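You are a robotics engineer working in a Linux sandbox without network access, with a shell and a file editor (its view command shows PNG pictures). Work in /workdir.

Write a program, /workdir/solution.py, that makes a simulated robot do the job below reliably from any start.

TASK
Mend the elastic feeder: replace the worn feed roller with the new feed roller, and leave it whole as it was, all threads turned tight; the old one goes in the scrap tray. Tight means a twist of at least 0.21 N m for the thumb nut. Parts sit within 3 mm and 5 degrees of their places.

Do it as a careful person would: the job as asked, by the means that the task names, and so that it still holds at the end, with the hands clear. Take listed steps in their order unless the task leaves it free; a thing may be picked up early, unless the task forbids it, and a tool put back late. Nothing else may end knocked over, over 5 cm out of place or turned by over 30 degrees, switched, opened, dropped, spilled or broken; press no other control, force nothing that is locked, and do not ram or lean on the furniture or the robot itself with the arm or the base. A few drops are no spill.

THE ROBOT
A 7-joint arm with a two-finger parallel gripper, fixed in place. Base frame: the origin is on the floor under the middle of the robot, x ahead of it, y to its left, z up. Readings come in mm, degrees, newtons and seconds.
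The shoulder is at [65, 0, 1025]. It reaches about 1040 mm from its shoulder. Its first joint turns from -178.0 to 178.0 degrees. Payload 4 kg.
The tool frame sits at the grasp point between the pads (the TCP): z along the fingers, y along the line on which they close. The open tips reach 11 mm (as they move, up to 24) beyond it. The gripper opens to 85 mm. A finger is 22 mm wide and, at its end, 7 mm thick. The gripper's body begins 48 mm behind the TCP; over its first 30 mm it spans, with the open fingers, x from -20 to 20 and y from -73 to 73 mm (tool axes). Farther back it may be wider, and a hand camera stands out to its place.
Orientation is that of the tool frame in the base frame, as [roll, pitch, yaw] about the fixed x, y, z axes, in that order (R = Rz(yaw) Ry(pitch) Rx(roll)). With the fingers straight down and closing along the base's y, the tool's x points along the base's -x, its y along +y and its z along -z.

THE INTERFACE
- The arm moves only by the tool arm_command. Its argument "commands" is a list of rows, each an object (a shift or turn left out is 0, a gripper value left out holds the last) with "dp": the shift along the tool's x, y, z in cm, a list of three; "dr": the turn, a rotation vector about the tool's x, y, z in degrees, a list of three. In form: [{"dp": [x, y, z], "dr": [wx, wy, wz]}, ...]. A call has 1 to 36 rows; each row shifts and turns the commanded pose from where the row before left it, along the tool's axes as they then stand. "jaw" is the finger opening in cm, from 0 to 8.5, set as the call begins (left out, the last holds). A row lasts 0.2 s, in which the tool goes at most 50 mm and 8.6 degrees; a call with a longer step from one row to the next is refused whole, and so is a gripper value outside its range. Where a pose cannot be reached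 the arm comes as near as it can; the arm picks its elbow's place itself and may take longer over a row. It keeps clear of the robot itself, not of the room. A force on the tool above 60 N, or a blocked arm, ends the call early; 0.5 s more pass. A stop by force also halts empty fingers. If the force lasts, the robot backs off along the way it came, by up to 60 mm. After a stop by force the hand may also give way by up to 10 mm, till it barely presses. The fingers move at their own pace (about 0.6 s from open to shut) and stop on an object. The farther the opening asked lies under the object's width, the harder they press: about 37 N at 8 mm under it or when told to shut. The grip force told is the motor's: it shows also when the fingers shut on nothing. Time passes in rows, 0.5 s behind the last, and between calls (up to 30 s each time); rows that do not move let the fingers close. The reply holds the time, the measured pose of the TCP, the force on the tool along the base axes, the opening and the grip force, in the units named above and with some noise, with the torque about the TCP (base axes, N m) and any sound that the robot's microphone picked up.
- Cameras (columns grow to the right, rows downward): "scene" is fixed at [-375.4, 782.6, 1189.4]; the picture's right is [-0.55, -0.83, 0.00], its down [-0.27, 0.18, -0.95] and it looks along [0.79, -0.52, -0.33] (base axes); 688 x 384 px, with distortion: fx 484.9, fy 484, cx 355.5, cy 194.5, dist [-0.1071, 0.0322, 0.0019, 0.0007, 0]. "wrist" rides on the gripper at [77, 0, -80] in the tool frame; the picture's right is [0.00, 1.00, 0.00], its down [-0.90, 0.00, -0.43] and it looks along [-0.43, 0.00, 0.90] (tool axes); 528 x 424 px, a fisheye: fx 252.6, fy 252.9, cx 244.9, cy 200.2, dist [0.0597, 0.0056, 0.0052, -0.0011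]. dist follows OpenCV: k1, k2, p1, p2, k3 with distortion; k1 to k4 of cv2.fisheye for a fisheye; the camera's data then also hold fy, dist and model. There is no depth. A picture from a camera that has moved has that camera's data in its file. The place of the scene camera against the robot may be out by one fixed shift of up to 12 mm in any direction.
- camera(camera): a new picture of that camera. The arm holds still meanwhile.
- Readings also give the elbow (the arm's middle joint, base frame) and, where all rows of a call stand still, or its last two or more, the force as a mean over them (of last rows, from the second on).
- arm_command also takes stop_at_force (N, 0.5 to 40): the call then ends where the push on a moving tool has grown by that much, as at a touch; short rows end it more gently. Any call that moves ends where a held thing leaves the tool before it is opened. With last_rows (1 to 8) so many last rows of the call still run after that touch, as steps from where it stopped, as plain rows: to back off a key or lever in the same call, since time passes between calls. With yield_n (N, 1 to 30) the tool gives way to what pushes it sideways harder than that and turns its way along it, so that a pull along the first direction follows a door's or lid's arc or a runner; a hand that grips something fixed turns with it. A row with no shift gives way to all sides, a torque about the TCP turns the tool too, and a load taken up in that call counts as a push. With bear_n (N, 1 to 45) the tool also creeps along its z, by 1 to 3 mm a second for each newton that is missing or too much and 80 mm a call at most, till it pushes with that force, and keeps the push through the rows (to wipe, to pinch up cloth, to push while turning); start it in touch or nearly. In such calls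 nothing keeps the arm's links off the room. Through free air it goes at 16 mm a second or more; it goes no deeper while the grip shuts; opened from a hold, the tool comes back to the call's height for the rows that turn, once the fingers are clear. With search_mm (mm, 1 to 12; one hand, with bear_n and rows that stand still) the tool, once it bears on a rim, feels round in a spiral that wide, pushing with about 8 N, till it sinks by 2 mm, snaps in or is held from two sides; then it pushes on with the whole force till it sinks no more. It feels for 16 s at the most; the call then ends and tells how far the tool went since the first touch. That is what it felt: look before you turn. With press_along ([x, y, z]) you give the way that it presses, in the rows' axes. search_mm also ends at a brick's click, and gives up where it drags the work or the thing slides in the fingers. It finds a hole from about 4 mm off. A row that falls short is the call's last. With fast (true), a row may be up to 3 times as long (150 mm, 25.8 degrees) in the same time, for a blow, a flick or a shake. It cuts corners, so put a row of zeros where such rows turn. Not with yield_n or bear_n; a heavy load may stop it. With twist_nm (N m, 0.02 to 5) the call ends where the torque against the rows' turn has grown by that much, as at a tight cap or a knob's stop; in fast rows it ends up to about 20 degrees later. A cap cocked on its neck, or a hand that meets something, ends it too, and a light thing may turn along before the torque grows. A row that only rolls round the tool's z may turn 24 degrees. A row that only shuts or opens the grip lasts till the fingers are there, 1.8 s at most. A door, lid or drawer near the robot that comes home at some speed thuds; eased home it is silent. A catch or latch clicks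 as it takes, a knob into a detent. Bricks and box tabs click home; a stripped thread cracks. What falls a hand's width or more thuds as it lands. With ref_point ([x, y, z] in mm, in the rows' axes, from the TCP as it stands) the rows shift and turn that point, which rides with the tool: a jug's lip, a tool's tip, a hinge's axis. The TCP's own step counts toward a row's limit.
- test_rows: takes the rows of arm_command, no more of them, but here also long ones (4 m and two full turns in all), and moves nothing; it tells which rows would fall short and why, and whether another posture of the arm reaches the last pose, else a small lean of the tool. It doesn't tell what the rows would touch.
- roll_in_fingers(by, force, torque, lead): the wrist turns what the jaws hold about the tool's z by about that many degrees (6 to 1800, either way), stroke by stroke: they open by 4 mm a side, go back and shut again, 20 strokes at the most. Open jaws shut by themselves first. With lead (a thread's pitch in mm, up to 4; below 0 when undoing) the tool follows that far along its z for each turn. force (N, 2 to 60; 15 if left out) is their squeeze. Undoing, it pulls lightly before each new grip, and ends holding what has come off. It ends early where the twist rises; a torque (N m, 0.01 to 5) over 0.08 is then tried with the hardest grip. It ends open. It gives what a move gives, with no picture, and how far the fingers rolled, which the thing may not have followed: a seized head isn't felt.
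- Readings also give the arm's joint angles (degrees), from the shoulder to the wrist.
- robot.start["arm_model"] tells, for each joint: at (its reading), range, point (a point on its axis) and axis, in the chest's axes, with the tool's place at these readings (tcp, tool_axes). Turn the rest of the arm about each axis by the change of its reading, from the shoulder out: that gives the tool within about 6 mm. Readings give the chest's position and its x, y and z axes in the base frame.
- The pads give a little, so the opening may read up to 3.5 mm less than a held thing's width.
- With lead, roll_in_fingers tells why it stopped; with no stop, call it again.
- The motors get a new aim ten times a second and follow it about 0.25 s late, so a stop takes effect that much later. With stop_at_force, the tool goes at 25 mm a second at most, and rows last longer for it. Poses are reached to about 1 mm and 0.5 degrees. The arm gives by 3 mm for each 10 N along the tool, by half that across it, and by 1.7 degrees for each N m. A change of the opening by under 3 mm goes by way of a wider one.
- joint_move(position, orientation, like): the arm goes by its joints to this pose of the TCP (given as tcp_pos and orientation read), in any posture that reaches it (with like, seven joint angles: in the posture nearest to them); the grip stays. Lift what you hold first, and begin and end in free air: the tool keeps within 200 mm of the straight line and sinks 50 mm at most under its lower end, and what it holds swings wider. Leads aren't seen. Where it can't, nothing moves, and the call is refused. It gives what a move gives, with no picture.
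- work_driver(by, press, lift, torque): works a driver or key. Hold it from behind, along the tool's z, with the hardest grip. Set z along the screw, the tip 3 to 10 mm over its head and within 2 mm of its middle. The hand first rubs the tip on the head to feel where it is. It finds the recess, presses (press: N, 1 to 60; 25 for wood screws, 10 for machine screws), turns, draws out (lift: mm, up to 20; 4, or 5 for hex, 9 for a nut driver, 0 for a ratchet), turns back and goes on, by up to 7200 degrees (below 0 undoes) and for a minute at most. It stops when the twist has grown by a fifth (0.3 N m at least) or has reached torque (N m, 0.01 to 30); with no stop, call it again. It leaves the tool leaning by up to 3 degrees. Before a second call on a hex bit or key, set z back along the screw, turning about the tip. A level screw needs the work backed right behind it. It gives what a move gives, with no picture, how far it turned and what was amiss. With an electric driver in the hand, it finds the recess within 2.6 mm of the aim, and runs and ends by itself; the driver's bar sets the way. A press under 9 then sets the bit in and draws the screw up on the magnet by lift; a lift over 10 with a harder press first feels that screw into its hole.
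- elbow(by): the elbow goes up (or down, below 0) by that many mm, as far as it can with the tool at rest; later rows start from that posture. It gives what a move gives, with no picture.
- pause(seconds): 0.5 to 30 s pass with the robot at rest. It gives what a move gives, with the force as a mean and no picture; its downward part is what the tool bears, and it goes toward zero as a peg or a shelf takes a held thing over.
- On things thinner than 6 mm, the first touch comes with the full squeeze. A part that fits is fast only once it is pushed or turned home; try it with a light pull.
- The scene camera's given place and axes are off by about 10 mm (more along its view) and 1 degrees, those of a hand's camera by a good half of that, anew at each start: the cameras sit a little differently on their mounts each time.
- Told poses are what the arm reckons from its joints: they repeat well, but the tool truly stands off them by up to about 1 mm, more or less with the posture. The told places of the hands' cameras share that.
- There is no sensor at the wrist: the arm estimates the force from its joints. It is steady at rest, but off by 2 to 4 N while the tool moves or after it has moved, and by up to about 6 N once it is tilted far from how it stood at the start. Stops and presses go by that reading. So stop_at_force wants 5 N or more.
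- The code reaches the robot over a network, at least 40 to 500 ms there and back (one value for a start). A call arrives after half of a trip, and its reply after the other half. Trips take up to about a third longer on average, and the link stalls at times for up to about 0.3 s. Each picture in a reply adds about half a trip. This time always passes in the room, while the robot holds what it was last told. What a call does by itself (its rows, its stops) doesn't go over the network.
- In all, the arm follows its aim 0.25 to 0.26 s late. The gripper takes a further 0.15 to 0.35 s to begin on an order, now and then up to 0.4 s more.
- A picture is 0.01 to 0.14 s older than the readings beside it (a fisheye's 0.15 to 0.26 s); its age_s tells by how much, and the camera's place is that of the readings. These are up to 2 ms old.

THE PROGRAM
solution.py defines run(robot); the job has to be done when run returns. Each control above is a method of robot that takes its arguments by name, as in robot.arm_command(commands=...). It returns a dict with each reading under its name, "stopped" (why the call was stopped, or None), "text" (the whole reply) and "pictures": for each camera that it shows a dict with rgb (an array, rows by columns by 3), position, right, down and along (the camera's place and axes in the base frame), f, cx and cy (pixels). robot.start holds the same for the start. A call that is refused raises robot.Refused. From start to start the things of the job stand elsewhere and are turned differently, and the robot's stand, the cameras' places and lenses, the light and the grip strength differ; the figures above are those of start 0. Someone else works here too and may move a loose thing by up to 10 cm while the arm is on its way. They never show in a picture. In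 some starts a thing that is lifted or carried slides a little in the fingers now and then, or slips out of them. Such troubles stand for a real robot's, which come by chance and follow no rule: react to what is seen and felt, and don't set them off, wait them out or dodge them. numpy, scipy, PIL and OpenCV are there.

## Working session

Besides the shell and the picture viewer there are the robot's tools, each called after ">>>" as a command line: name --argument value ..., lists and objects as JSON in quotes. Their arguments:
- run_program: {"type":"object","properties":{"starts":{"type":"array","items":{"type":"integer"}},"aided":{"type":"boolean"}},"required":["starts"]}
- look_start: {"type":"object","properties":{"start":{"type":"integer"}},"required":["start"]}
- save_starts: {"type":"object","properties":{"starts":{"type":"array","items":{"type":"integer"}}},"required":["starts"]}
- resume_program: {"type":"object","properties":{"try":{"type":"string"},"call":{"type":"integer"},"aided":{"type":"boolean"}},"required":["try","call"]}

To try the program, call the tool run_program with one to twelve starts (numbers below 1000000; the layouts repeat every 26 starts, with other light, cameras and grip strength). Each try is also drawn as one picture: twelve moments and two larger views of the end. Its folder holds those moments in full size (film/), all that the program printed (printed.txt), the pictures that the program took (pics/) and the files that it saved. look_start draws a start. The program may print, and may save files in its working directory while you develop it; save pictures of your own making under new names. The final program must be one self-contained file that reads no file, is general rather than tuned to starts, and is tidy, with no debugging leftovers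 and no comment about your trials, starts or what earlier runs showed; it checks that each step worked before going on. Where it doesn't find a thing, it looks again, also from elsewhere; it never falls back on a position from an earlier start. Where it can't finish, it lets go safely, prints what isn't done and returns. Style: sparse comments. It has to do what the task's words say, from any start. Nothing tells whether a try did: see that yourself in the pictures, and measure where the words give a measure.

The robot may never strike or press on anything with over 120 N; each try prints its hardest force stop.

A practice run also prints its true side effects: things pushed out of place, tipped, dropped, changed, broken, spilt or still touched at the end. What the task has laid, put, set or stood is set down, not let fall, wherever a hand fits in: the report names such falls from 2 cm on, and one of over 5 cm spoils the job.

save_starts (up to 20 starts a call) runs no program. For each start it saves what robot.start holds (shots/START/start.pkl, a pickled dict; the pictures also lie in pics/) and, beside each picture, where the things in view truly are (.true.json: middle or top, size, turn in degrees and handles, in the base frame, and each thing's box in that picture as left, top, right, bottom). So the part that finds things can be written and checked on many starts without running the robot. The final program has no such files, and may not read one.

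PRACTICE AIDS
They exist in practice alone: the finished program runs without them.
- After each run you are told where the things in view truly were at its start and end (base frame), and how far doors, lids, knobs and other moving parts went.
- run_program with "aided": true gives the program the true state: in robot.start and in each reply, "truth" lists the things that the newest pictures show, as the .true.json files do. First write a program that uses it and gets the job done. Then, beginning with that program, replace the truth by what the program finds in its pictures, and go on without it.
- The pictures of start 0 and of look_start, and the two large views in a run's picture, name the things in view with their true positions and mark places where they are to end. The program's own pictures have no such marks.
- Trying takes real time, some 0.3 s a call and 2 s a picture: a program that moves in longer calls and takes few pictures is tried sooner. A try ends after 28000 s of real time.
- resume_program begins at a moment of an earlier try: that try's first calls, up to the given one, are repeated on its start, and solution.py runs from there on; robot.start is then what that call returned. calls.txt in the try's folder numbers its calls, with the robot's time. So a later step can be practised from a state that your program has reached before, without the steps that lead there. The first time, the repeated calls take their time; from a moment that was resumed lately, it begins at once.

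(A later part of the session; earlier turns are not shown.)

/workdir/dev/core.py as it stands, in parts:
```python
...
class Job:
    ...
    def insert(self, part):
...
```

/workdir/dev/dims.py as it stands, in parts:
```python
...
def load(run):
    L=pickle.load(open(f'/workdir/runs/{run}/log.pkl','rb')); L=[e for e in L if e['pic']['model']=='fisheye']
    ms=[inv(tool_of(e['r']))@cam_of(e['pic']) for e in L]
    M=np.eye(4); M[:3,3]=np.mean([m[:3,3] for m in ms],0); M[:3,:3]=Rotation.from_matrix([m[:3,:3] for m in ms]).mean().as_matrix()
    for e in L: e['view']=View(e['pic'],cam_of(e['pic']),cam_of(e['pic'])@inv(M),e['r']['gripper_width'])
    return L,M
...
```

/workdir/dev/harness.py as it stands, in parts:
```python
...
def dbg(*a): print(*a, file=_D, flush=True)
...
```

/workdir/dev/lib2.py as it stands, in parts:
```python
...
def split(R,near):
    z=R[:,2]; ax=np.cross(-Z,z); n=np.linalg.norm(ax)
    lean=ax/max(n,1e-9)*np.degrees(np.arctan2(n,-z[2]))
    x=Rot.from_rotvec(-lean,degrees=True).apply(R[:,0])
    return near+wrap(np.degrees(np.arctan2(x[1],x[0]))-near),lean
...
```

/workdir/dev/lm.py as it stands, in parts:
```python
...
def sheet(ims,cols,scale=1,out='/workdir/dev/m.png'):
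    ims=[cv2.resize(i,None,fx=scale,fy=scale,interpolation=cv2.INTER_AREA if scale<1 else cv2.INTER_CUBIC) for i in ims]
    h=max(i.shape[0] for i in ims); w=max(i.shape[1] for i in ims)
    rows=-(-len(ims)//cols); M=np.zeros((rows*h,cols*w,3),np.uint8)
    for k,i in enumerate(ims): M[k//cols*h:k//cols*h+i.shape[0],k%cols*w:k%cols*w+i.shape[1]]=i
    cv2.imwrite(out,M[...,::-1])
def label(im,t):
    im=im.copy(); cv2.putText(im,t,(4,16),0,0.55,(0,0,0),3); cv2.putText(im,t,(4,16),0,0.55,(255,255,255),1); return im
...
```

```bash
cd /workdir; cat > dev/ctx.sh <<'E'
#!/bin/bash
# ctx.sh run before after : context of each printed line
grep -n -B$2 -A$3 '!!!!!' runs/$1/dbg.txt | grep -v 'The feeder is mended' | sed -E 's/^[0-9]+[-:]//; s/stopped in row ([0-9]+): the force on the tool changed by as much as was asked.*/TOUCH r\1/' | cut -c1-${4:-210}
E
chmod +x dev/ctx.sh; awk '/===== fit the top plate/{f=1} f' runs/014_start38/dbg.txt | sed -E 's/stopped in row ([0-9]+): the force on the tool changed by as much as was asked.*/TOUCH r\1/' | cut -c1-200 | sed -n 30,150p
```

```text
255 pic vantages/look/look
     # recognise thumb nut q0.56 [690.5  56.7 703.9] true [690.0, 57.0, 711.0] err - yaw -130.0/137.4 tilt 180 
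     # hand_yaw thumb nut -40 (was None) az 5 
256 693 pick/travel/move n=3 [690.2, 56.0, 846.4] [180.0, 0.1, -40.0] F [-0.5, 0.4, -0.1] w 44.4 j7 -58   
257 698 fasten/pick/reach_down n=24 sf=10 [689.6, 56.8, 731.2] [180.0, 0.1, -40.0] F [1.4, -0.5, 0.5] w 44.4 j7 -60   
258 700 pick/grip/jaws n=1 jaw=2.1 [689.4, 56.8, 730.9] [180.0, 0.1, -40.0] F [0.4, -0.5, 1.2] w 29.9 j7 -60   
259 703 fasten/pick/rise n=8 [690.2, 56.5, 835.7] [-179.9, -0.1, -40.1] F [-1.8, 0.3, 0.3] w 20.9 j7 -59 stopped in row 8: the held thing left the tool; the commanded pose is now the measured one  
!!!!! thumb nut: it slipped from the fingers; trying again
260 705 fasten/recover/release n=5 jaw=4.4 [689.8, 56.5, 835.8] [-179.9, 0.0, -40.0] F [0.6, -1.5, 0.2] w 44.9 j7 -59   
261 706 recover/release/rise n=1 [689.5, 55.8, 845.9] [-179.9, 0.0, -40.0] F [0.8, -1.0, -1.8] w 44.9 j7 -58   
     # hand_yaw thumb nut -40 (was None) az 5 
262 707 vantages/travel/move n=3 jaw=4.4 [689.6, 55.9, 845.2] [-180.0, 0.0, -40.1] F [-0.4, -0.4, -1.3] w 44.9 j7 -58   
263 pic vantages/look/look
     # recognise thumb nut q0.56 [693.3  58.4 703.9] true [693.0, 58.0, 711.0] err - yaw -129.0/-40.1 tilt 180 
     # hand_yaw thumb nut -40 (was None) az 5 
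264 708 pick/travel/move n=3 [692.5, 57.7, 845.4] [180.0, 0.0, -39.6] F [-1.6, -0.2, 1.5] w 44.9 j7 -58   
265 714 fasten/pick/reach_down n=24 sf=10 [692.4, 58.1, 730.1] [180.0, 0.0, -39.5] F [-0.8, -2.2, 0.5] w 44.9 j7 -60   
266 715 pick/grip/jaws n=1 jaw=2.1 [692.3, 58.1, 730.3] [-179.9, 0.0, -39.5] F [-0.3, -1.5, 0.7] w 29.9 j7 -60   
267 717 fasten/pick/rise n=8 [692.8, 58.2, 847.6] [180.0, 0.0, -39.6] F [-1.2, -1.4, -1.9] w 29.9 j7 -58   
268 722 vantages/travel/move n=19 [705.4, 151.3, 847.6] [-180.0, -0.1, 96.6] F [-1.2, -0.4, -2.1] w 29.9 j7 64   
269 pic vantages/look/look
     # see_grasp thumb nut q0.55 off [ 1.8 -0.1  4.3] rot [-0. -0.  0.] true [705.0, 151.0, 829.0] err - yaw 7.0/96.6 tilt 180 
     # track True q0.73 [697.6 228.6 703.9] -83.6 true [697.0, 228.0, 754.0] err [0.6 0.6 0.4] yaw -84.0/-83.6 tilt 0 
270 723 fasten/insert/move n=3 [705.4, 149.3, 846.9] [-180.0, 0.0, 96.6] F [-1.8, -0.9, 0.2] w 29.9 j7 64   
271 725 fasten/insert/move n=3 [706.5, 149.6, 845.8] [179.9, 0.0, 96.6] F [-0.3, -1.6, 1.4] w 29.9 j7 64   
272 727 fasten/insert/lower n=11 sf=5 [706.1, 150.5, 826.0] [-180.0, -0.1, 96.6] F [-1.4, -0.8, 0.7] w 29.9 j7 64 TOUCH r11
     # lower left 2.9 (5s)
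273 729 fasten/insert/release n=5 jaw=4.4 [707.1, 149.3, 825.9] [-180.0, -0.1, 96.6] F [0.0, -2.1, -0.2] w 44.0 j7 64   
274 730 insert/release/rise n=1 [707.0, 149.1, 846.5] [180.0, -0.1, 96.7] F [0.1, -0.8, -1.0] w 44.0 j7 65   
275 732 vantages/travel/move n=3 jaw=4.4 [706.5, 151.5, 846.3] [180.0, -0.1, 96.6] F [0.2, -2.8, -0.4] w 44.0 j7 65   
276 pic vantages/look/look
     # track True q0.59 [697.2 229.1 703.9] -83.6 true [697.0, 228.0, 754.0] err [0.2 1.1 0.4] yaw -84.0/-83.6 tilt 0 
     # recognise thumb nut q0.42 [705.7 151.5 784.6] true [706.0, 151.0, 792.0] err - yaw 5.0/-83.6 tilt 180 
277 734 reach_nut/travel/move n=3 [706.5, 151.5, 846.4] [180.0, -0.1, 96.6] F [1.1, -2.1, 0.2] w 44.0 j7 65   
278 737 screw/reach_nut/roll n=8 [706.1, 151.6, 846.5] [179.7, 0.1, -156.1] F [-2.0, -0.4, 0.0] w 44.0 j7 165   
279 738 screw/reach_nut/move n=1 [706.0, 151.8, 846.4] [179.8, 0.1, -156.3] F [-0.3, -1.5, -0.7] w 44.0 j7 165   
280 740 screw/reach_nut/reach_down n=8 sf=10 [706.1, 151.1, 811.3] [179.8, 0.1, -156.3] F [-0.7, -1.5, 1.9] w 44.0 j7 164   
281 790 fasten/screw/tighten by=720 force=15 torque=0.35 lead=1.25 [705.9, 150.9, 811.2] [-179.6, 0.1, 23.6] F [-1.5, -1.0, 0.4] w 44.4 j7 2  {'fingers rolled': 720.0, 'strokes': 5} 
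282 840 fasten/screw/tighten by=720 force=15 torque=0.35 lead=1.25 [706.1, 151.8, 811.2] [179.7, 0.5, -156.8] F [0.0, -2.7, -0.1] w 44.4 j7 -157  {'fingers rolled': 720.0, 'strokes': 5} 
283 899 fasten/screw/tighten by=720 force=15 torque=0.35 lead=1.25 [706.1, 150.8, 812.0] [179.9, 0.7, -157.1] F [0.0, -2.2, 0.8] w 44.0 j7 -156  {'fingers rolled': 720.0, 'strokes': 5} 
284 958 fasten/screw/tighten by=720 force=15 torque=0.35 lead=1.25 [704.8, 150.7, 814.1] [-179.9, 0.7, -157.3] F [-0.8, -0.3, -0.9] w 44.0 j7 -156  {'fingers rolled': 720.0, 'strokes': 5} 
285 960 fasten/screw/release n=5 jaw=4.4 [704.7, 150.7, 814.0] [-179.9, 0.7, -157.3] F [-0.7, -1.0, -1.5] w 44.0 j7 -156   
286 960 screw/release/rise n=1 [705.1, 150.0, 845.4] [-179.8, 0.6, -157.3] F [-1.0, -1.5, 1.0] w 44.0 j7 -157   
287 968 vantages/travel/move n=33 jaw=4.4 [705.2, 150.6, 846.4] [180.0, 0.0, 96.2] F [0.1, 0.4, 0.1] w 44.0 j7 76   
288 pic vantages/look/look
     # track True q0.60 [697.2 229.1 703.9] -83.7 true [697.0, 228.0, 754.0] err [0.2 1.1 0.4] yaw -84.0/-83.7 tilt 0 
     # recognise thumb nut q0.41 [705.3 154.5 784.9] true [706.0, 151.0, 792.0] err - yaw 8.0/-83.7 tilt 180 
     # hand_yaw thumb nut 96 (was None) az 13 
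289 970 pick/travel/move n=3 [704.3, 153.6, 846.6] [180.0, 0.0, 96.2] F [0.3, -1.1, -0.7] w 44.0 j7 76   
290 971 pick/travel/move n=3 [705.4, 154.5, 845.5] [-180.0, 0.0, 96.7] F [0.1, -0.1, -1.1] w 44.0 j7 76   
291 974 fasten/pick/reach_down n=8 sf=10 [704.9, 154.6, 810.0] [-179.9, 0.0, 96.7] F [-0.2, 0.2, 2.6] w 44.0 j7 76   
292 975 pick/grip/jaws n=1 jaw=2.1 [705.0, 154.7, 810.4] [-180.0, 0.0, 96.7] F [0.2, 0.5, 0.9] w 29.9 j7 76   
293 977 fasten/pick/rise n=3 [704.6, 154.4, 847.1] [-179.9, 0.0, 96.7] F [0.6, 0.6, -0.9] w 29.9 j7 76   
294 978 vantages/travel/move n=3 [705.5, 152.0, 847.2] [-180.0, 0.0, 96.7] F [-0.7, -0.6, -0.5] w 29.9 j7 76   
295 pic vantages/look/look
     # see_grasp thumb nut q0.54 off [-0.6 -0.   1.3] rot [-0. -0. -0.] true [706.0, 148.0, 830.0] err - yaw 8.0/96.7 tilt 180 
     # track True q0.72 [697.2 228.6 703.9] -83.6 true [697.0, 228.0, 754.0] err [0.2 0.6 0.4] yaw -84.0/-83.6 tilt 0 
296 980 fasten/insert/move n=3 [705.8, 151.2, 842.3] [-180.0, 0.0, 96.7] F [-1.0, -0.7, -0.3] w 29.9 j7 76   
297 982 fasten/insert/lower n=11 sf=5 [705.4, 151.0, 826.1] [-179.9, 0.0, 96.7] F [-0.9, 0.0, 1.9] w 29.9 j7 76 TOUCH r9
     # lower left 6.0 (4s)
298 988 fasten/insert/feel_down n=2 bear_n=6 search_mm=4 [704.7, 154.7, 810.2] [179.9, -0.1, 96.7] F [-0.4, -0.3, 1.4] w 29.9 j7 76 stopped in row 2: it sank and bears again, or is held from two sides
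299 990 fasten/insert/release n=5 jaw=4.4 [704.7, 154.7, 810.3] [179.9, -0.1, 96.7] F [-1.9, 0.7, 0.9] w 44.0 j7 76   
300 991 insert/release/rise n=1 [704.6, 154.6, 845.1] [179.9, -0.1, 96.7] F [0.4, -0.1, -0.4] w 44.0 j7 76   
301 992 vantages/travel/move n=3 jaw=4.4 [706.1, 151.0, 845.8] [179.9, -0.1, 96.7] F [-1.0, 0.9, -0.1] w 44.0 j7 77   
302 pic vantages/look/look
     # track True q0.62 [697.  229.6 703.9] -83.6 true [697.0, 228.0, 754.0] err [0.  1.6 0.4] yaw -84.0/-83.6 tilt 0 
     # recognise thumb nut q0.47 [704.3 154.4 784.9] true [705.0, 151.0, 792.0] err - yaw 8.0/-83.6 tilt 180 
     # hand_yaw thumb nut 96 (was None) az 13 
303 994 pick/travel/move n=3 [704.6, 154.5, 845.7] [179.9, -0.1, 96.7] F [1.3, -1.3, 0.6] w 44.0 j7 76   
304 996 fasten/pick/reach_down n=8 sf=10 [704.2, 154.1, 810.0] [-180.0, -0.1, 96.7] F [-2.1, 1.1, -0.8] w 44.0 j7 76   
305 998 pick/grip/jaws n=1 jaw=2.1 [704.6, 154.3, 810.5] [179.8, -0.1, 96.2] F [1.1, -1.7, -0.4] w 29.9 j7 75   
306 999 fasten/pick/rise n=3 [704.0, 154.8, 847.5] [179.9, -0.1, 96.2] F [0.4, 0.4, -1.3] w 29.9 j7 76   
307 1000 vantages/travel/move n=3 [705.7, 152.6, 847.2] [179.9, -0.1, 96.2] F [-1.4, -0.7, -0.8] w 29.9 j7 76   
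308 pic vantages/look/look
     # see_grasp thumb nut q0.47 off [-1.7  0.   3.1] rot [-0.  0. -0.] true [706.0, 149.0, 829.0] err - yaw 7.0/96.2 tilt 180 
     # track True q0.63 [697.2 228.4 703.9] -83.6 true [697.0, 228.0, 754.0] err [0.2 0.4 0.4] yaw -84.0/-83.6 tilt 0 
309 1002 fasten/insert/move n=3 [705.9, 153.0, 844.7] [179.9, -0.1, 96.2] F [0.0, -0.9, -0.7] w 29.9 j7 76   
310 1005 fasten/insert/lower n=11 sf=5 [705.9, 153.8, 817.8] [179.9, -0.2, 96.2] F [-2.2, 1.3, 0.8] w 29.9 j7 76   
     # lower left -4.1 (3s)
311 1007 fasten/insert/release n=5 jaw=4.4 [706.0, 152.7, 817.5] [179.9, -0.2, 96.2] F [-0.4, -0.4, -0.7] w 44.0 j7 76   
312 1008 insert/release/rise n=1 [706.0, 152.7, 844.9] [179.9, -0.2, 96.2] F [1.0, 0.5, -1.3] w 44.0 j7 76   
313 1009 vantages/travel/move n=3 jaw=4.4 [706.3, 150.9, 845.6] [179.9, -0.2, 96.2] F [-0.2, 0.5, -0.9] w 44.0 j7 76   
314 pic vantages/look/look
     # track True q0.58 [697.2 229.2 703.9] -83.6 true [697.0, 228.0, 754.0] err [0.2 1.2 0.4] yaw -84.0/-83.6 tilt 0 
     # recognise thumb nut q0.49 [705.2 155.  784.9] true [706.0, 151.0, 792.0] err - yaw 8.0/-83.6 tilt 180 
     # hand_yaw thumb nut 96 (was None) az 14 
315 1011 pick/travel/move n=3 [705.0, 154.8, 845.5] [179.9, -0.2, 96.2] F [0.1, -0.4, 1.0] w 44.0 j7 76   
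316 1013 fasten/pick/reach_down n=8 sf=10 [705.2, 155.0, 809.9] [180.0, -0.2, 96.2] F [1.4, -0.4, -0.7] w 44.0 j7 75   
317 1015 pick/grip/jaws n=1 jaw=2.1 [705.2, 155.2, 810.2] [179.9, -0.2, 96.2] F [1.4, -0.5, -0.3] w 29.9 j7 75   
318 1016 fasten/pick/rise n=3 [705.4, 155.2, 847.2] [180.0, -0.2, 96.2] F [-1.1, -0.1, -1.1] w 29.9 j7 76   
319 1017 vantages/travel/move n=3 [706.1, 152.0, 846.8] [180.0, -0.2, 96.2] F [-0.8, 0.5, -0.7] w 29.9 j7 76   
320 pic vantages/look/look
     # see_grasp thumb nut q0.51 off [-0.1 -0.   1.2] rot [-0.  -1.6 -0. ] true [707.0, 148.0, 829.0] err - yaw 8.0/96.2 tilt 180 
     # track True q0.69 [697.1 228.4 703.9] -83.6 true [697.0, 228.0, 754.0] err [0.1 0.4 0.4] yaw -84.0/-83.6 tilt 0 
321 1019 fasten/insert/move n=3 [706.4, 151.8, 842.9] [-180.0, 1.3, 96.1] F [-1.6, -0.9, -1.7] w 29.9 j7 75   
322 1021 fasten/insert/lower n=11 sf=5 [706.3, 151.8, 826.3] [-180.0, 1.3, 96.1] F [-1.5, -1.0, 0.2] w 29.9 j7 75 TOUCH r9
     # lower left 6.3 
323 1027 fasten/insert/feel_down n=2 bear_n=6 search_mm=4 [704.7, 155.2, 810.1] [179.9, 1.6, 96.5] F [0.0, 0.1, 0.9] w 29.9 j7 75 stopped in row 2: it sank and bears again, or is held from two sides; 
324 1029 fasten/insert/release n=5 jaw=4.4 [704.7, 155.2, 810.1] [179.9, 1.6, 96.5] F [-0.8, 0.4, 0.5] w 44.0 j7 75   
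325 1030 insert/release/rise n=1 [704.1, 155.3, 845.3] [179.9, 1.5, 96.6] F [0.5, -0.7, -1.4] w 44.0 j7 75   
326 1032 vantages/travel/move n=3 jaw=4.4 [705.9, 150.7, 846.1] [179.9, -0.3, 96.7] F [0.2, -0.2, 0.9] w 44.0 j7 77   
327 pic vantages/look/look
     # track True q0.57 [697.1 229.1 703.9] -83.6 true [697.0, 228.0, 754.0] err [0.1 1.1 0.4] yaw -84.0/-83.6 tilt 0 
     # recognise thumb nut q0.45 [704.4 154.2 784.9] true [705.0, 151.0, 792.0] err - yaw 8.0/-83.6 tilt 180 
     # hand_yaw thumb nut 96 (was None) az 13 
328 1034 pick/travel/move n=3 [704.5, 154.2, 845.8] [179.9, -0.3, 96.7] F [-0.3, -1.3, -1.4] w 44.0 j7 76   
329 1036 fasten/pick/reach_down n=8 sf=10 [704.1, 154.1, 810.4] [-180.0, -0.3, 96.7] F [0.9, -0.3, 0.8] w 44.0 j7 76   
330 1037 pick/grip/jaws n=1 jaw=2.1 [704.5, 154.2, 810.8] [179.9, -0.3, 96.7] F [1.6, -1.0, 0.8] w 29.9 j7 76   
331 1038 fasten/pick/rise n=3 [704.2, 154.1, 848.0] [-180.0, -0.3, 96.7] F [-2.2, -0.8, -2.9] w 29.9 j7 76   
332 1040 vantages/travel/move n=3 [705.7, 151.5, 847.4] [-180.0, -0.3, 96.7] F [-1.7, -0.2, 0.3] w 29.9 j7 77   
333 pic vantages/look/look
     # see_grasp thumb nut q0.54 off [-0.3 -0.   2.2] rot [ 0. -0. -0.] true [706.0, 148.0, 829.0] err - yaw 7.0/96.7 tilt 180 
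     # track True q0.71 [696.9 228.5 703.9] -83.6 true [697.0, 228.0, 754.0] err [-0.1  0.5  0.4] yaw -84.0/-83.6 tilt 0 
334 1041 fasten/insert/move n=3 [705.4, 151.0, 844.1] [180.0, -0.3, 96.6] F [-0.8, 0.0, -2.1] w 29.9 j7 77   
335 1044 fasten/insert/lower n=11 sf=5 [705.3, 151.1, 826.6] [180.0, -0.3, 96.7] F [-0.3, -0.7, 1.8] w 29.9 j7 76 TOUCH r9
     # lower left 5.6 (4s)
336 1049 fasten/insert/feel_down n=2 bear_n=6 search_mm=4 [704.3, 154.6, 810.8] [179.2, 0.3, 96.7] F [-1.4, -1.5, 2.1] w 29.9 j7 75 stopped in row 2: it sank and bears again, or is held from two sides
337 1051 fasten/insert/release n=5 jaw=4.4 [704.4, 154.6, 810.9] [179.2, 0.3, 96.7] F [-2.2, -1.4, 1.2] w 44.0 j7 75   
338 1052 insert/release/rise n=1 [704.1, 154.8, 844.7] [179.2, 0.3, 96.7] F [2.3, -1.0, -0.5] w 44.0 j7 76   
339 1054 vantages/travel/move n=3 jaw=4.4 [706.0, 151.0, 846.1] [-179.8, 0.0, 96.4] F [-0.4, -0.1, -1.1] w 44.0 j7 76   
340 pic vantages/look/look
```

```bash
cd /workdir; dev/ctx.sh 014_start38 9 12 | head -50; cat dev/lm.py; ls runs/014_start38/pics | head -5
```

```text
 31 73 pick/grip/jaws n=1 jaw=3.5 [694.8, 249.0, 809.6] [-179.8, 0.1, 96.4] F [-1.1, 0.2, -1.2] w 44.0 j7 63   
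 32 76 pick/rise n=8 sf=14 [694.7, 249.1, 846.0] [-179.7, 0.1, 96.4] F [-0.4, -0.8, -1.5] w 44.0 j7 64   
     # spot [612.4  88.7 703.9] 96 cost 168 
     # spot [622.4 403.7 703.9] 36 cost 230 
     # spot [717.4 -46.3 703.9] 96 cost 276 
 33 79 park/travel/move n=10 [717.2, -46.0, 846.6] [-180.0, 0.0, 96.4] F [-0.5, -0.8, -0.6] w 44.0 j7 86   
 34 pic park/look/look
     # see_grasp hand wheel q0.23 off [0. 0. 0.] rot [0. 0. 0.] true [717.0, -46.0, 831.0] err [ 0.2 -0.   0.4] yaw -84.0/96.4 tilt 0 
 35 84 park/set_down n=22 sf=9 [718.6, -45.5, 743.3] [179.7, 0.1, 96.4] F [-0.9, -1.1, 5.8] w 36.7 j7 84 TOUCH r22
!!!!! hand wheel: it slipped from the fingers; trying again
 36 87 recover/release n=5 jaw=5.8 [717.3, -45.7, 741.6] [-179.9, 0.0, 96.4] F [-1.2, -0.5, 0.3] w 57.6 j7 84   
     # hand_yaw hand wheel -79 (was None) az -4 
 37 93 vantages/travel/move n=23 jaw=5.8 [718.5, -45.2, 741.6] [179.9, 0.1, -79.0] F [-0.6, 0.3, 0.6] w 57.6 j7 -74   
 38 94 vantages/travel/move n=5 jaw=5.8 [718.3, -45.0, 846.5] [179.9, 0.1, -79.0] F [0.0, -2.0, -1.3] w 57.6 j7 -74   
 39 pic vantages/look/look
     # recognise hand wheel q0.90 [717.  -46.9 703.9] true [717.0, -47.0, 713.0] err [ 0.   0.2 -0.1] yaw -91.0/96.4 tilt 0 
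===== take off the thumb nut real 123
 40 100 vantages/travel/move n=23 jaw=4.4 [688.4, 306.9, 845.2] [179.8, 0.1, 96.5] F [-1.7, -1.2, 0.4] w 43.6 j7 63   
 41 pic vantages/look/look
     # track True q0.63 [697.3 228.6 703.9] -83.6 true [697.0, 228.0, 754.0] err [0.3 0.6 0.4] yaw -84.0/-83.6 tilt 0 
     # recognise thumb nut q0.69 [688.6 306.2 784.7] true [689.0, 306.0, 792.0] err [-0.4  0.2  0.2] yaw -84.0/-83.6 tilt 0 
 42 102 reach_nut/travel/move n=3 [688.4, 306.8, 845.4] [179.8, 0.1, 96.5] F [-1.8, -0.3, 0.2] w 43.6 j7 63   
--
 95 343 pick/unscrew/roll n=18 jaw=3.8 [705.5, 152.2, 821.0] [180.0, 0.2, -137.6] F [-0.8, -1.3, 1.1] w 38.1 j7 -127   
 96 350 pick/unscrew/roll n=18 jaw=2.6 [706.0, 150.7, 821.7] [-180.0, 0.0, -153.7] F [0.6, -0.8, -0.7] w 29.3 j7 167   
 97 352 unscrew/grip/jaws n=1 jaw=2.1 [705.7, 151.2, 821.8] [-179.8, 0.1, -153.7] F [-1.2, 0.0, -1.6] w 29.3 j7 167   
 98 354 pick/unscrew n=6 sf=6 [706.0, 151.8, 834.6] [-179.8, 0.1, -153.7] F [-1.0, -1.1, -0.7] w 29.3 j7 168   
 99 355 pick/rise n=4 sf=14 [705.4, 151.4, 850.9] [-179.8, 0.0, -153.7] F [-0.9, -2.5, -2.1] w 29.3 j7 168   
     # spot [612.4  88.7 703.9] 96 cost 168 
     # spot [622.4 403.7 703.9] 36 cost 230 
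     # spot [652.4 -31.3 703.9] 66 cost 569 
100 358 park/travel/move n=19 [679.5, 60.6, 850.7] [179.9, 0.4, 137.4] F [0.5, -2.3, 1.0] w 23.5 j7 101 stopped in row 10: the held thing left the tool; the commanded pose is now the measured one {'heard': 'thu
!!!!! thumb nut: it slipped from the fingers; trying again
101 360 recover/release n=5 jaw=4.4 [678.9, 61.6, 851.2] [179.8, 0.4, 137.8] F [-0.4, -1.0, -0.3] w 44.0 j7 102   
     # hand_yaw thumb nut -39 (was None) az 6 
102 365 vantages/travel/move n=24 jaw=4.4 [679.2, 61.3, 847.1] [-179.8, 0.4, -39.2] F [-1.6, -0.5, 0.5] w 44.0 j7 -64   
103 pic vantages/look/look
     # recognise thumb nut q0.65 [690.6  56.5 703.9] true [690.0, 57.0, 711.0] err - yaw -130.0/137.4 tilt 180 
===== take off the top plate real 583
104 370 vantages/travel/move n=19 jaw=6.6 [695.8, 230.3, 846.7] [-179.9, -0.2, 96.7] F [-1.0, -0.8, 0.1] w 66.0 j7 58   
105 371 vantages/travel/move n=3 jaw=6.6 [697.8, 229.2, 846.9] [-179.9, -0.2, 96.7] F [-2.4, 0.8, 0.7] w 66.0 j7 58   
106 pic vantages/look/look
     # track True q0.75 [697.3 228.8 703.9] -83.5 true [697.0, 228.0, 754.0] err [0.3 0.8 0.4] yaw -84.0/-83.5 tilt 0 
     # recognise top plate q0.71 [697.2 228.8 777.4] true [697.0, 228.0, 781.0] err [0.2 0.8 0.4] yaw -84.0/-83.6 tilt 0 
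107 373 pick/travel/move n=3 [697.8, 229.1, 847.0] [180.0, -0.2, 96.7] F [-1.9, 0.3, -0.1] w 66.0 j7 58   
--
     # hand_yaw thumb nut -40 (was None) az 5 
254 692 vantages/travel/move n=19 jaw=4.4 [690.2, 55.8, 846.4] [180.0, 0.1, -40.1] F [-0.3, 0.5, 0.4] w 44.4 j7 -58   
255 pic vantages/look/look
     # recognise thumb nut q0.56 [690.5  56.7 703.9] true [690.0, 57.0, 711.0] err - yaw -130.0/137.4 tilt 180 
import sys,pickle,cv2,numpy as np
def sheet(ims,cols,scale=1,out='/workdir/dev/m.png'):
    ims=[cv2.resize(i,None,fx=scale,fy=scale,interpolation=cv2.INTER_AREA if scale<1 else cv2.INTER_CUBIC) for i in ims]
    h=max(i.shape[0] for i in ims); w=max(i.shape[1] for i in ims)
    rows=-(-len(ims)//cols); M=np.zeros((rows*h,cols*w,3),np.uint8)
    for k,i in enumerate(ims): M[k//cols*h:k//cols*h+i.shape[0],k%cols*w:k%cols*w+i.shape[1]]=i
    cv2.imwrite(out,M[...,::-1])
def label(im,t):
    im=im.copy(); cv2.putText(im,t,(4,16),0,0.55,(0,0,0),3); cv2.putText(im,t,(4,16),0,0.55,(255,255,255),1); return im
if __name__=='__main__':
    L=pickle.load(open(sys.argv[1]+'/log.pkl','rb')); tags=sys.argv[4:]
    ims=[]
    for t in tags:
        l=[L[int(t)]] if t.isdigit() else [x for x in L if x['tag']==t][:1]
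        ims+=[label(x['pic']['rgb'],x['tag']) for x in l]
    sheet(ims,int(sys.argv[2]),float(sys.argv[3]))
000_scene.json
000_scene.png
000_wrist.json
000_wrist.png
005_wrist.json
```

```bash
cd /workdir; cat > dev/pics.py <<'E'
import sys,pickle,cv2,numpy as np
sys.path.insert(0,'/workdir/dev')
from lm import sheet,label
def calls(run):
    L=[]
    with open('/workdir/runs/%s/calls.pkl'%run,'rb') as f:
        try:
            while True: L.append(pickle.load(f))
        except EOFError: pass
    return L
if __name__=='__main__':
    # pics.py cols scale crop(x0,y0,x1,y1|-) run:n,n ...
    cols,scale=int(sys.argv[1]),float(sys.argv[2]); c=None if sys.argv[3]=='-' else list(map(int,sys.argv[3].split(',')))
    ims=[]
    for a in sys.argv[4:]:
        run,ns=a.split(':'); L=calls(run)
        for n in map(int,ns.split(',')):
            im=L[n]['reply']['pictures']['wrist']['rgb']
            if c: im=im[c[1]:c[3],c[0]:c[2]]
            im=cv2.resize(np.ascontiguousarray(im),None,fx=scale,fy=scale,interpolation=cv2.INTER_CUBIC if scale>1 else cv2.INTER_AREA)
            ims.append(label(im,'%s:%d'%(run[4:],n)))
    sheet(ims,cols)
E
python dev/pics.py 4 2 165,130,325,290 014_start38:41,103,255,269,276,295,302,308
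```

```text
(no output)
```

View /workdir/dev/m.png

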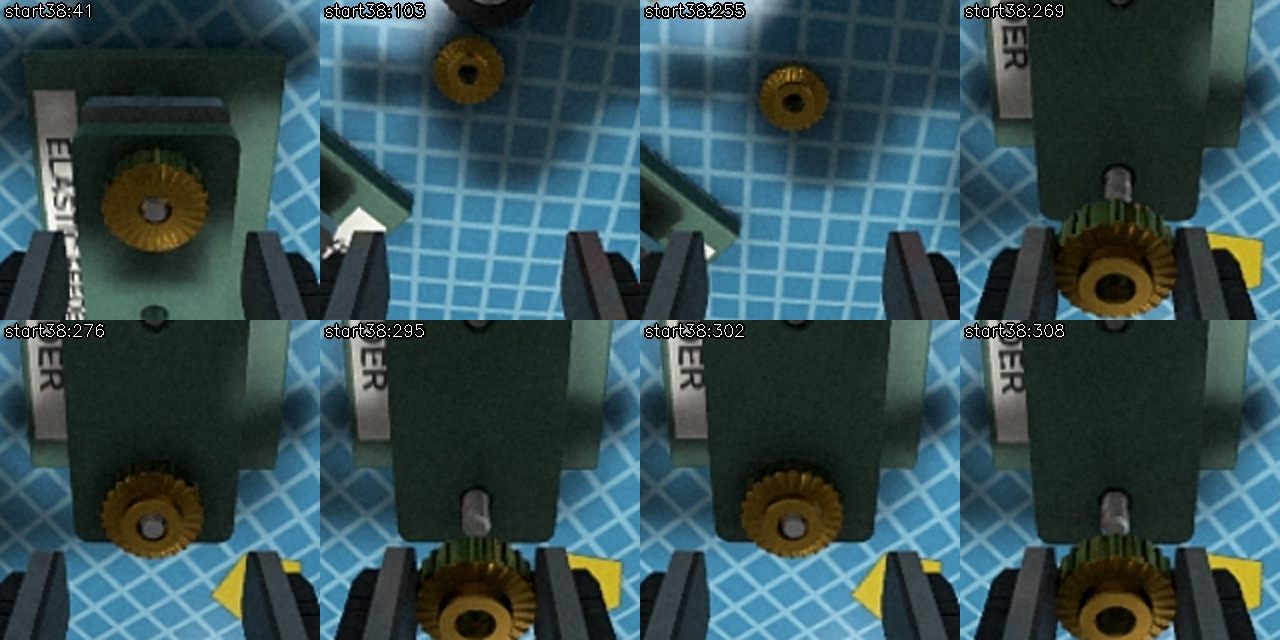

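```bash
cd /workdir; dev/ctx.sh 014_start43 7 8 190
```

```text
     # spot [380.1 407.5 704.2] 63 cost 177 
     # spot [505.1  32.5 704.2] 123 cost 240 
110 378 park/travel/move n=8 [503.7, 31.9, 844.8] [-179.7, 0.0, 122.9] F [3.7, -0.3, -1.2] w 51.9 j7 77   
111 379 park/travel/move n=3 [505.2, 33.3, 844.1] [179.8, 0.1, 123.4] F [4.7, 0.2, -1.3] w 51.9 j7 77   
112 pic park/look/look
     # see_grasp top plate q0.72 off [-0.  -0.2  0.6] rot [ 0.  -0.   0.3] true [505.0, 33.0, 825.0] err [0.1 0.2 0.6] yaw -56.0/123.7 tilt 0 
113 384 park/set_down n=22 sf=9 [506.0, 33.2, 794.2] [179.8, 0.1, 123.4] F [2.5, 0.0, -0.1] w 43.3 j7 73 stopped in row 12: the held thing left the tool; the commanded pose is now the measur
!!!!! top plate: it slipped from the fingers; trying again
114 386 recover/release n=5 jaw=6.6 [506.0, 33.1, 794.3] [179.8, 0.1, 123.4] F [3.1, -0.7, -0.6] w 65.9 j7 73   
115 388 recover/release/rise n=2 [505.5, 33.2, 846.9] [179.6, 0.1, 123.4] F [3.4, -0.1, 0.1] w 66.4 j7 78   
     # hand_yaw top plate -57 (was None) az 4 
116 393 vantages/travel/move n=24 jaw=6.6 [505.9, 33.3, 846.9] [-179.9, -0.1, -56.7] F [3.2, -0.6, -0.3] w 66.4 j7 -70   
117 pic vantages/look/look
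     # recognise top plate q0.68 [507.1  33.2 704.3] true [506.0, 33.0, 708.0] err [1.1 0.2 0.3] yaw -57.0/123.4 tilt 0 
===== take off the gear real 560
118 399 vantages/travel/move n=19 jaw=5.4 [438.8, 267.6, 846.9] [-179.9, -0.2, 78.3] F [3.0, -0.8, 0.6] w 54.0 j7 11   
--
180 543 vantages/travel/move n=10 jaw=5.4 [278.0, 256.1, 846.6] [179.8, 0.1, 4.7] F [1.6, -1.0, 0.8] w 54.5 j7 -49   
181 pic vantages/look/look
     # recognise new feed roller q0.79 [279.5 255.8 704.2] true [278.0, 255.0, 719.0] err [1.5 0.8 0.2] yaw 154.0/-0.0 tilt 0 
     # hand_yaw new feed roller 4 (was None) az 49 
182 546 pick/travel/move n=3 [278.9, 256.1, 846.6] [179.8, 0.1, 4.7] F [2.2, 0.3, 0.1] w 54.5 j7 -49   
183 551 pick/reach_down n=21 sf=10 [278.8, 256.3, 743.7] [179.8, 0.1, 4.7] F [2.8, 0.8, 0.4] w 54.5 j7 -51   
184 552 pick/grip/jaws n=1 jaw=3.1 [278.8, 256.4, 743.9] [179.8, 0.1, 4.7] F [3.9, 0.3, 1.3] w 31.2 j7 -51   
!!!!! new feed roller: the fingers did not close on it; trying again
185 555 recover/release n=5 jaw=4.52 [278.8, 256.4, 743.9] [179.8, 0.1, 4.7] F [5.2, 0.4, 1.4] w 45.2 j7 -51   
186 556 recover/release/rise n=3 [278.5, 256.0, 846.2] [179.9, 0.0, 4.7] F [1.3, -0.6, -0.5] w 45.2 j7 -48   
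     # hand_yaw new feed roller 4 (was None) az 49 
187 558 vantages/travel/move n=3 jaw=5.4 [279.2, 255.9, 846.1] [179.9, 0.1, 4.7] F [2.5, -2.1, -0.3] w 54.5 j7 -48   
188 pic vantages/look/look
     # recognise new feed roller q0.75 [310.4 301.2 704.2] true [309.0, 301.0, 719.0] err [1.4 0.2 0.2] yaw 148.0/-0.0 tilt 0 
     # hand_yaw new feed roller 50 (was None) az 50 
189 562 vantages/travel/move n=8 jaw=5.4 [309.8, 301.3, 846.2] [-179.8, 0.0, 50.3] F [3.1, -1.1, -0.9] w 54.5 j7 -12   
--
205 pic vantages/look/look
     # recognise bearing plate q0.81 [379.7 407.2 704.5] true [379.0, 407.0, 708.0] err [0.7 0.2 0.5] yaw -117.0/63.4 tilt 0 
     # hand_yaw bearing plate 63 (was 63.3254712619422) az 52 
206 604 pick/travel/move n=3 [379.8, 407.8, 846.5] [179.9, 0.0, 63.4] F [2.4, -0.9, 0.8] w 66.4 j7 -0   
207 610 pick/reach_down n=25 sf=10 [380.3, 407.6, 726.4] [179.9, 0.0, 63.5] F [3.6, -1.1, 1.6] w 66.4 j7 -3   
208 612 pick/grip/jaws n=1 jaw=4.3 [380.1, 407.1, 726.7] [-180.0, 0.0, 63.5] F [2.0, -1.8, 1.9] w 51.9 j7 -3   
209 614 pick/rise n=8 [381.4, 408.9, 828.5] [179.8, -0.5, 63.4] F [2.8, 0.9, 0.4] w 43.3 j7 -1 stopped in row 8: the held thing left the tool; the commanded pose is now the measured one  
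!!!!! bearing plate: it slipped from the fingers; trying again
210 617 recover/release n=5 jaw=6.6 [380.0, 408.6, 827.3] [179.8, -0.2, 63.4] F [2.9, -1.1, 0.7] w 66.4 j7 -1   
211 618 recover/release/rise n=1 [380.3, 407.7, 844.3] [179.8, -0.2, 63.4] F [2.2, 0.9, 0.0] w 66.4 j7 -0   
     # hand_yaw bearing plate 63 (was 63.3254712619422) az 52 
212 620 vantages/travel/move n=3 jaw=6.6 [380.3, 408.3, 845.0] [-179.8, 0.2, 63.4] F [2.7, -1.2, -0.9] w 66.4 j7 -0   
213 621 vantages/travel/move n=3 jaw=6.6 [381.9, 408.7, 846.9] [-179.8, 0.2, 63.4] F [2.7, -0.4, 0.3] w 66.4 j7 0   
214 pic vantages/look/look
     # recognise bearing plate q0.83 [366.3 414.2 704.4] true [365.0, 414.0, 708.0] err [1.3 0.2 0.4] yaw -113.0/66.8 tilt 0 
     # hand_yaw bearing plate 67 (was 63.3254712619422) az 54 
--
368 1133 insert/release/rise n=1 [439.1, 268.9, 846.8] [-180.0, 0.0, 78.6] F [1.2, -2.0, -1.2] w 58.4 j7 12   
369 1135 vantages/travel/move n=3 jaw=5.8 [439.1, 267.3, 846.4] [-179.9, 0.1, 78.6] F [3.2, -1.8, 0.0] w 58.4 j7 12   
370 pic vantages/look/look
     # track True q0.67 [435.1 247.5 704.2] -101.6 true [434.0, 247.0, 754.0] err [1.1 0.5 0.7] yaw -102.0/-101.6 tilt 0 
     # recognise hand wheel q0.54 [439.  267.6 785.2] true [438.0, 268.0, 794.0] err [ 1.  -0.3  0.2] yaw -96.0/-101.6 tilt 0 
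===== put the feeder back in its place real 1402
371 1137 withdraw n=3 jaw=8.5 [439.5, 267.5, 965.4] [-180.0, 0.0, 78.6] F [3.0, -1.2, -1.3] w 85.3 j7 19   
```

```bash
cd /workdir; for r in 1 30 45; do dev/ctx.sh 014_start$r 6 9 170 | grep -E "recognise|!!!" | head -4; done; awk '/===== take off the top plate/{f=1} /===== put the worn/{f=0} f' runs/014_start25/dbg.txt | sed -E 's/stopped in row ([0-9]+): the force on the tool changed by as much as was asked.*/TOUCH r\1/' | grep -v hand_yaw | cut -c1-170 | head -100
```

```text
     # recognise top plate q0.68 [ -14.  -679.6  704.2] true [-14.0, -680.0, 708.0] err [-0.   0.4  0.2] yaw -163.0/16.8 tilt 0 
!!!!! top plate: the fingers did not close on it; trying again
     # recognise top plate q0.73 [ -74.1 -712.5  704.3] true [-73.0, -712.0, 708.0] err [-1.  -0.5  0.3] yaw -158.0/21.9 tilt 0 (3s)
     # recognise hand wheel q0.79 [546.  248.5 704.3] true [546.0, 250.0, 713.0] err [-0.  -1.5  0.3] yaw -70.0/-70.6 tilt 0 
!!!!! hand wheel: the fingers did not close on it; trying again
     # recognise hand wheel q0.74 [544.9 185.7 704.4] true [544.0, 187.0, 713.0] err [ 0.9 -1.3  0.4] yaw -70.0/-70.6 tilt 0 
     # recognise hand wheel q0.55 [482.2 389.1 785.1] true [482.0, 390.0, 794.0] err [ 0.2 -0.9  0.1] yaw -160.0/-25.9 tilt 0 
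     # recognise gear q0.90 [ 311.7 -223.7  702.8] true [312.0, -224.0, 710.0] err [-0.3  0.3 -1.2] yaw -50.0/-50.8 tilt 0 
!!!!! gear: the fingers did not close on it; trying again
     # recognise gear q0.89 [ 265.2 -196.4  702.8] true [265.0, -197.0, 710.0] err [ 0.2  0.6 -1.2] yaw -51.0/-51.4 tilt 0 
     # recognise hand wheel q0.63 [ 436.8 -463.5  783.9] true [437.0, -464.0, 794.0] err [-0.2  0.5 -1.1] yaw -72.0/-72.7 tilt 0 
===== take off the top plate real 615
123 385 vantages/travel/move n=10 jaw=6.6 [512.8, 424.4, 846.3] [-179.9, 0.1, 61.2] F [-0.5, 0.5, -0.8] w 65.9 j7 -8   
124 pic vantages/look/look
     # track True q0.70 [512.2 423.  703.9] -118.8 true [512.0, 424.0, 754.0] err [ 0.2 -1.   0.4] yaw -119.0/-118.8 tilt 0 
     # recognise top plate q0.65 [512.3 422.9 776.7] true [512.0, 423.0, 781.0] err [ 0.3 -0.1 -0.3] yaw -119.0/-118.8 tilt 0 
125 386 pick/travel/move n=3 [512.2, 423.4, 846.5] [-179.9, 0.1, 61.2] F [0.7, 0.0, -0.9] w 65.9 j7 -8   
126 390 pick/reach_down n=10 sf=10 [512.4, 423.6, 800.2] [-179.9, 0.1, 61.2] F [0.0, -0.1, -0.6] w 65.9 j7 -10   
127 391 pick/grip/jaws n=1 jaw=4.3 [512.4, 423.5, 800.1] [-179.9, 0.1, 61.2] F [-0.2, 0.1, -0.7] w 51.8 j7 -10   
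128 393 pick/rise n=9 sf=14 [512.2, 424.0, 845.5] [-179.9, 0.1, 61.2] F [1.0, 0.0, -3.3] w 51.8 j7 -8   
     # spot [747.2  75.  703.9] -29 cost 450 
     # spot [632.2 390.  703.9] 31 cost 562 
129 396 park/travel/move n=6 [632.1, 390.8, 845.4] [179.8, 0.1, 31.3] F [-0.4, -0.8, -3.5] w 51.8 j7 -16   
130 397 park/travel/move n=3 [632.0, 390.8, 843.7] [179.8, 0.1, 31.3] F [-0.2, -0.5, -3.4] w 51.8 j7 -16   
131 pic park/look/look
     # see_grasp top plate q0.71 off [-0.5 -0.1  1. ] rot [-0.  0. -0.] true [632.0, 391.0, 825.0] err [-0.5 -0.5 -0.2] yaw -149.0/31.3 tilt 0 
132 402 park/set_down n=22 sf=9 [632.0, 390.3, 737.7] [-179.5, 0.5, 31.3] F [0.6, 0.8, 2.5] w 51.8 j7 -18   
133 404 park/set_down/lower n=6 sf=5 [631.4, 389.8, 735.4] [-179.6, 0.4, 31.4] F [-0.9, -0.4, 0.1] w 51.8 j7 -19 TOUCH r4
     # lower left 8.6 
134 405 park/set_down/rise n=3 [631.6, 390.4, 842.1] [-179.8, -0.1, 31.4] F [0.7, -0.3, -3.3] w 51.8 j7 -16   
     # spot [747.2  75.  703.9] -29 cost 450 
     # spot [622.2 115.  703.9] 46 cost 3697 
135 407 park/travel/move n=9 [620.9, 114.9, 842.9] [-179.9, 0.3, 46.0] F [-0.2, 0.8, -2.9] w 51.8 j7 3   
136 409 park/travel/move n=3 [622.2, 115.5, 843.4] [-179.8, -0.4, 46.3] F [-0.8, 0.3, -3.5] w 51.8 j7 4   
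137 pic park/look/look
     # see_grasp top plate q0.64 off [-1.  -0.1  1.1] rot [ 0.   4.5 -0. ] true [622.0, 116.0, 825.0] err - yaw -134.0/46.3 tilt 4 
138 410 park/set_down/move n=1 [622.0, 114.4, 843.3] [-179.8, -0.3, 46.3] F [-0.6, 1.0, -2.7] w 51.8 j7 4   
139 415 park/set_down n=22 sf=9 [622.9, 114.5, 741.3] [-179.8, -4.9, 46.2] F [1.1, -0.3, -0.4] w 51.8 j7 -1 TOUCH r22
140 416 park/set_down/rise n=3 [621.6, 113.8, 843.3] [-179.8, -4.8, 46.2] F [1.4, -0.3, -4.0] w 51.8 j7 3   
     # spot [752.2  45.  703.9] 136 cost 813 
     # spot [677.2 315.  703.9] 46 cost 8342 
     # passable NO 
141 419 park/travel/move n=5 [622.1, 113.0, 1028.2] [-179.9, -0.4, 46.3] F [-1.5, -0.1, -3.9] w 51.8 j7 12   
142 420 park/travel/move n=1 [621.5, 114.0, 1028.5] [-179.9, 0.1, 46.3] F [-0.3, -0.7, -2.7] w 51.8 j7 12   
143 422 park/travel/move n=6 [676.6, 315.4, 1028.6] [177.5, -6.0, 46.2] F [-0.8, 0.6, -1.2] w 51.8 j7 12   
144 424 park/travel/move n=7 [676.2, 314.2, 843.2] [179.8, -0.2, 46.1] F [-0.1, -0.2, -2.7] w 51.8 j7 5   
145 pic park/look/look
     # see_grasp top plate q0.70 off [-0.9 -0.1  1.1] rot [ 0.   4.6 -0.1] true [676.0, 314.0, 824.0] err - yaw -134.0/46.0 tilt 4 
146 425 park/set_down/move n=1 [676.3, 314.3, 843.4] [179.8, -0.2, 46.1] F [-0.1, -0.1, -2.8] w 51.8 j7 5   
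147 430 park/set_down n=22 sf=9 [676.9, 314.0, 757.7] [179.7, -4.1, 46.0] F [1.0, 0.2, 0.2] w 51.8 j7 -1 TOUCH r21
148 431 park/set_down/rise n=3 [674.4, 313.5, 841.8] [-179.8, -4.0, 46.5] F [0.0, -0.1, -3.8] w 51.8 j7 2   
!!!!! top plate: there is no free place for it; trying again
     # spot [752.2  45.  703.9] 136 cost 813 
     # spot [752.2 -35.  703.9] 136 cost 9763 
     # passable NO 
149 433 park/travel/move n=5 [674.3, 312.8, 1028.5] [178.0, -6.6, 46.4] F [-0.5, 0.0, -1.7] w 51.8 j7 11   
150 434 park/travel/move n=1 [676.9, 314.4, 1028.2] [177.5, -6.1, 46.4] F [-0.4, -0.2, -1.5] w 51.8 j7 12   
151 437 park/travel/move n=13 [751.5, -34.9, 1029.8] [175.7, 5.0, 136.0] F [0.6, 0.5, -2.6] w 51.8 j7 131   
152 439 park/travel/move n=7 [752.2, -35.8, 844.5] [-180.0, 0.2, 136.0] F [0.2, 0.8, -1.8] w 51.8 j7 124   
153 pic park/look/look
     # see_grasp top plate q0.03 off [-0.9 -0.1  1.1] rot [ 0.   4.6 -0.1] true [751.0, -33.0, 824.0] err - yaw -43.0/135.9 tilt 44 
154 440 park/set_down/move n=1 [752.8, -36.0, 845.4] [-180.0, 0.2, 136.0] F [0.4, 0.4, -1.9] w 51.8 j7 124   
155 441 park/set_down/move n=1 [752.9, -36.3, 843.3] [-180.0, 0.2, 136.0] F [0.0, 1.0, -1.5] w 51.8 j7 124   
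156 446 recover/park/set_down n=22 sf=9 [752.9, -36.2, 736.9] [180.0, -3.9, 136.5] F [1.1, 0.7, 1.2] w 51.8 j7 127   
157 448 park/set_down/lower n=6 sf=5 [753.4, -36.1, 730.1] [-179.8, -4.2, 136.2] F [-0.2, -0.2, 1.7] w 51.8 j7 127 TOUCH r6
     # lower left 3.2 
158 450 park/set_down/release n=5 jaw=6.6 [752.6, -35.9, 729.9] [-179.7, -4.7, 136.2] F [-0.7, 0.1, -0.4] w 66.2 j7 128   
159 452 set_down/release/rise n=3 [752.9, -34.7, 846.1] [-179.8, -4.7, 136.3] F [-0.2, -0.1, -0.3] w 66.2 j7 132   
160 453 vantages/travel/move n=3 jaw=6.6 [752.9, -36.7, 846.7] [-180.0, -0.3, 136.3] F [0.2, 0.0, -0.8] w 66.2 j7 125   
161 pic vantages/look/look
     # recognise top plate q0.67 [751.4 -35.1 704.1] true [752.0, -34.0, 710.0] err [-0.6 -1.1 -1.9] yaw -44.0/135.9 tilt 1 
===== take off the gear real 677
     # passable NO 
162 455 vantages/travel/move n=5 [753.2, -35.8, 1028.4] [175.7, 4.6, 136.3] F [0.0, 0.5, -0.2] w 66.2 j7 133   
163 459 vantages/travel/move n=14 [522.2, 439.8, 1028.1] [180.0, 0.4, 61.3] F [0.9, -0.6, 0.8] w 66.2 j7 9   
164 461 vantages/travel/move n=7 jaw=5.4 [520.8, 440.1, 846.0] [-180.0, 0.1, 61.2] F [0.2, -0.8, -1.1] w 54.4 j7 0   
165 462 vantages/travel/move n=3 jaw=5.4 [522.4, 439.9, 846.1] [-180.0, 0.0, 61.2] F [0.5, -0.5, -0.4] w 54.4 j7 0   
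166 pic vantages/look/look
     # track True q0.64 [511.9 422.7 703.9] -118.9 true [512.0, 424.0, 754.0] err [-0.1 -1.3  0.4] yaw -119.0/-118.9 tilt 0 
     # recognise gear q0.47 [521.8 440.6 762.2] true [522.0, 441.0, 768.0] err [-0.2 -0.4  0.2] yaw -119.0/-118.7 tilt 0 
167 464 pick/travel/move n=3 [522.5, 440.0, 846.2] [-180.0, 0.0, 61.2] F [0.6, -0.7, -0.1] w 54.4 j7 0   
168 466 pick/reach_down n=12 sf=10 [522.4, 440.3, 786.2] [-180.0, 0.1, 61.2] F [0.4, 0.6, -0.7] w 54.4 j7 -1   
169 468 pick/grip/jaws n=1 jaw=3.1 [522.3, 440.5, 786.7] [-180.0, 0.0, 61.2] F [-0.2, 0.5, -0.8] w 39.2 j7 -1   
170 472 pick/rise n=12 sf=14 [522.2, 440.4, 846.3] [-180.0, 0.0, 61.2] F [-0.3, 0.2, -1.8] w 39.2 j7 1   
     # spot [747.2  70.  703.9] -14 cost 1400 
     # spot [717.2 220.  703.9] 106 cost 1381 
171 474 park/travel/move n=10 [717.5, 219.4, 845.9] [-180.0, -0.1, 106.1] F [-0.1, 0.1, -0.2] w 39.2 j7 76   
172 pic park/look/look
     # see_grasp gear q0.65 off [-0.4 -0.1  1. ] rot [-0.   0.  -0.1] true [717.0, 221.0, 827.0] err [ 0.5 -2.  -0.4] yaw -74.0/106.0 tilt 0 
173 480 park/set_down n=22 sf=9 [717.7, 219.9, 737.6] [-180.0, -0.1, 106.1] F [0.0, 0.1, -1.0] w 39.2 j7 73   
174 482 park/set_down/lower n=6 sf=5 [717.7, 220.3, 728.7] [-180.0, -0.1, 106.1] F [0.5, 1.0, -0.7] w 39.2 j7 73 TOUCH r6
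     # lower left -0.5 
175 484 park/set_down/release n=5 jaw=5.4 [717.8, 220.3, 728.7] [-180.0, -0.1, 106.1] F [0.7, 1.0, -1.3] w 54.4 j7 73   
176 485 set_down/release/rise n=3 [717.4, 220.8, 846.5] [179.9, -0.2, 106.1] F [1.6, -0.6, -0.8] w 54.4 j7 76   
177 487 vantages/travel/move n=3 jaw=5.4 [718.3, 219.6, 845.9] [-180.0, -0.1, 106.1] F [1.5, -0.8, -0.5] w 54.4 j7 76   
178 pic vantages/look/look
     # recognise gear q0.81 [717.4 220.3 703.9] true [718.0, 221.0, 710.0] err [-0.6 -0.7 -0.1] yaw -74.0/106.1 tilt 0 
===== take off the gear real 705
179 490 vantages/travel/move n=10 jaw=5.4 [502.3, 403.7, 846.6] [-179.9, 0.0, 61.2] F [-0.9, -0.9, -0.2] w 54.4 j7 2   
180 pic vantages/look/look
     # track True q0.71 [512.  422.7 703.9] -119.0 true [512.0, 424.0, 754.0] err [ 0.  -1.3  0.4] yaw -119.0/-119.0 tilt 0 
     # recognise gear q0.61 [502.2 404.7 762. ] true [502.0, 405.0, 768.0] err [ 0.2 -0.3  0. ] yaw -112.0/-112.2 tilt 0 
181 491 pick/travel/move n=3 [502.4, 403.6, 846.5] [-179.9, 0.0, 61.2] F [-0.9, -0.4, -0.3] w 54.4 j7 2   
182 494 pick/reach_down n=12 sf=10 [502.4, 403.8, 785.8] [-179.9, 0.0, 61.2] F [0.1, -0.3, 0.1] w 54.4 j7 -0   
183 496 pick/grip/jaws n=1 jaw=3.1 [502.3, 404.0, 786.0] [-179.9, 0.0, 61.3] F [-0.1, 0.1, 0.6] w 40.0 j7 -0   
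184 499 pick/rise n=12 sf=14 [502.4, 404.2, 846.4] [-179.8, 0.0, 61.3] F [-1.3, -0.5, -1.1] w 40.0 j7 2   
     # spot [747.2  70.  703.9] -14 cost 1403 
     # spot [727.2 120.  703.9] 91 cost 1616 
185 502 park/travel/move n=12 [727.6, 119.0, 846.0] [180.0, -0.3, 91.1] F [0.0, 0.5, 0.4] w 28.8 j7 68  {'heard': 'thud'} 
!!!!! gear: it slipped from the fingers; trying again
186 504 recover/release n=5 jaw=5.4 [727.6, 119.2, 845.9] [180.0, -0.3, 91.1] F [0.6, 0.7, 0.5] w 54.0 j7 68   
```

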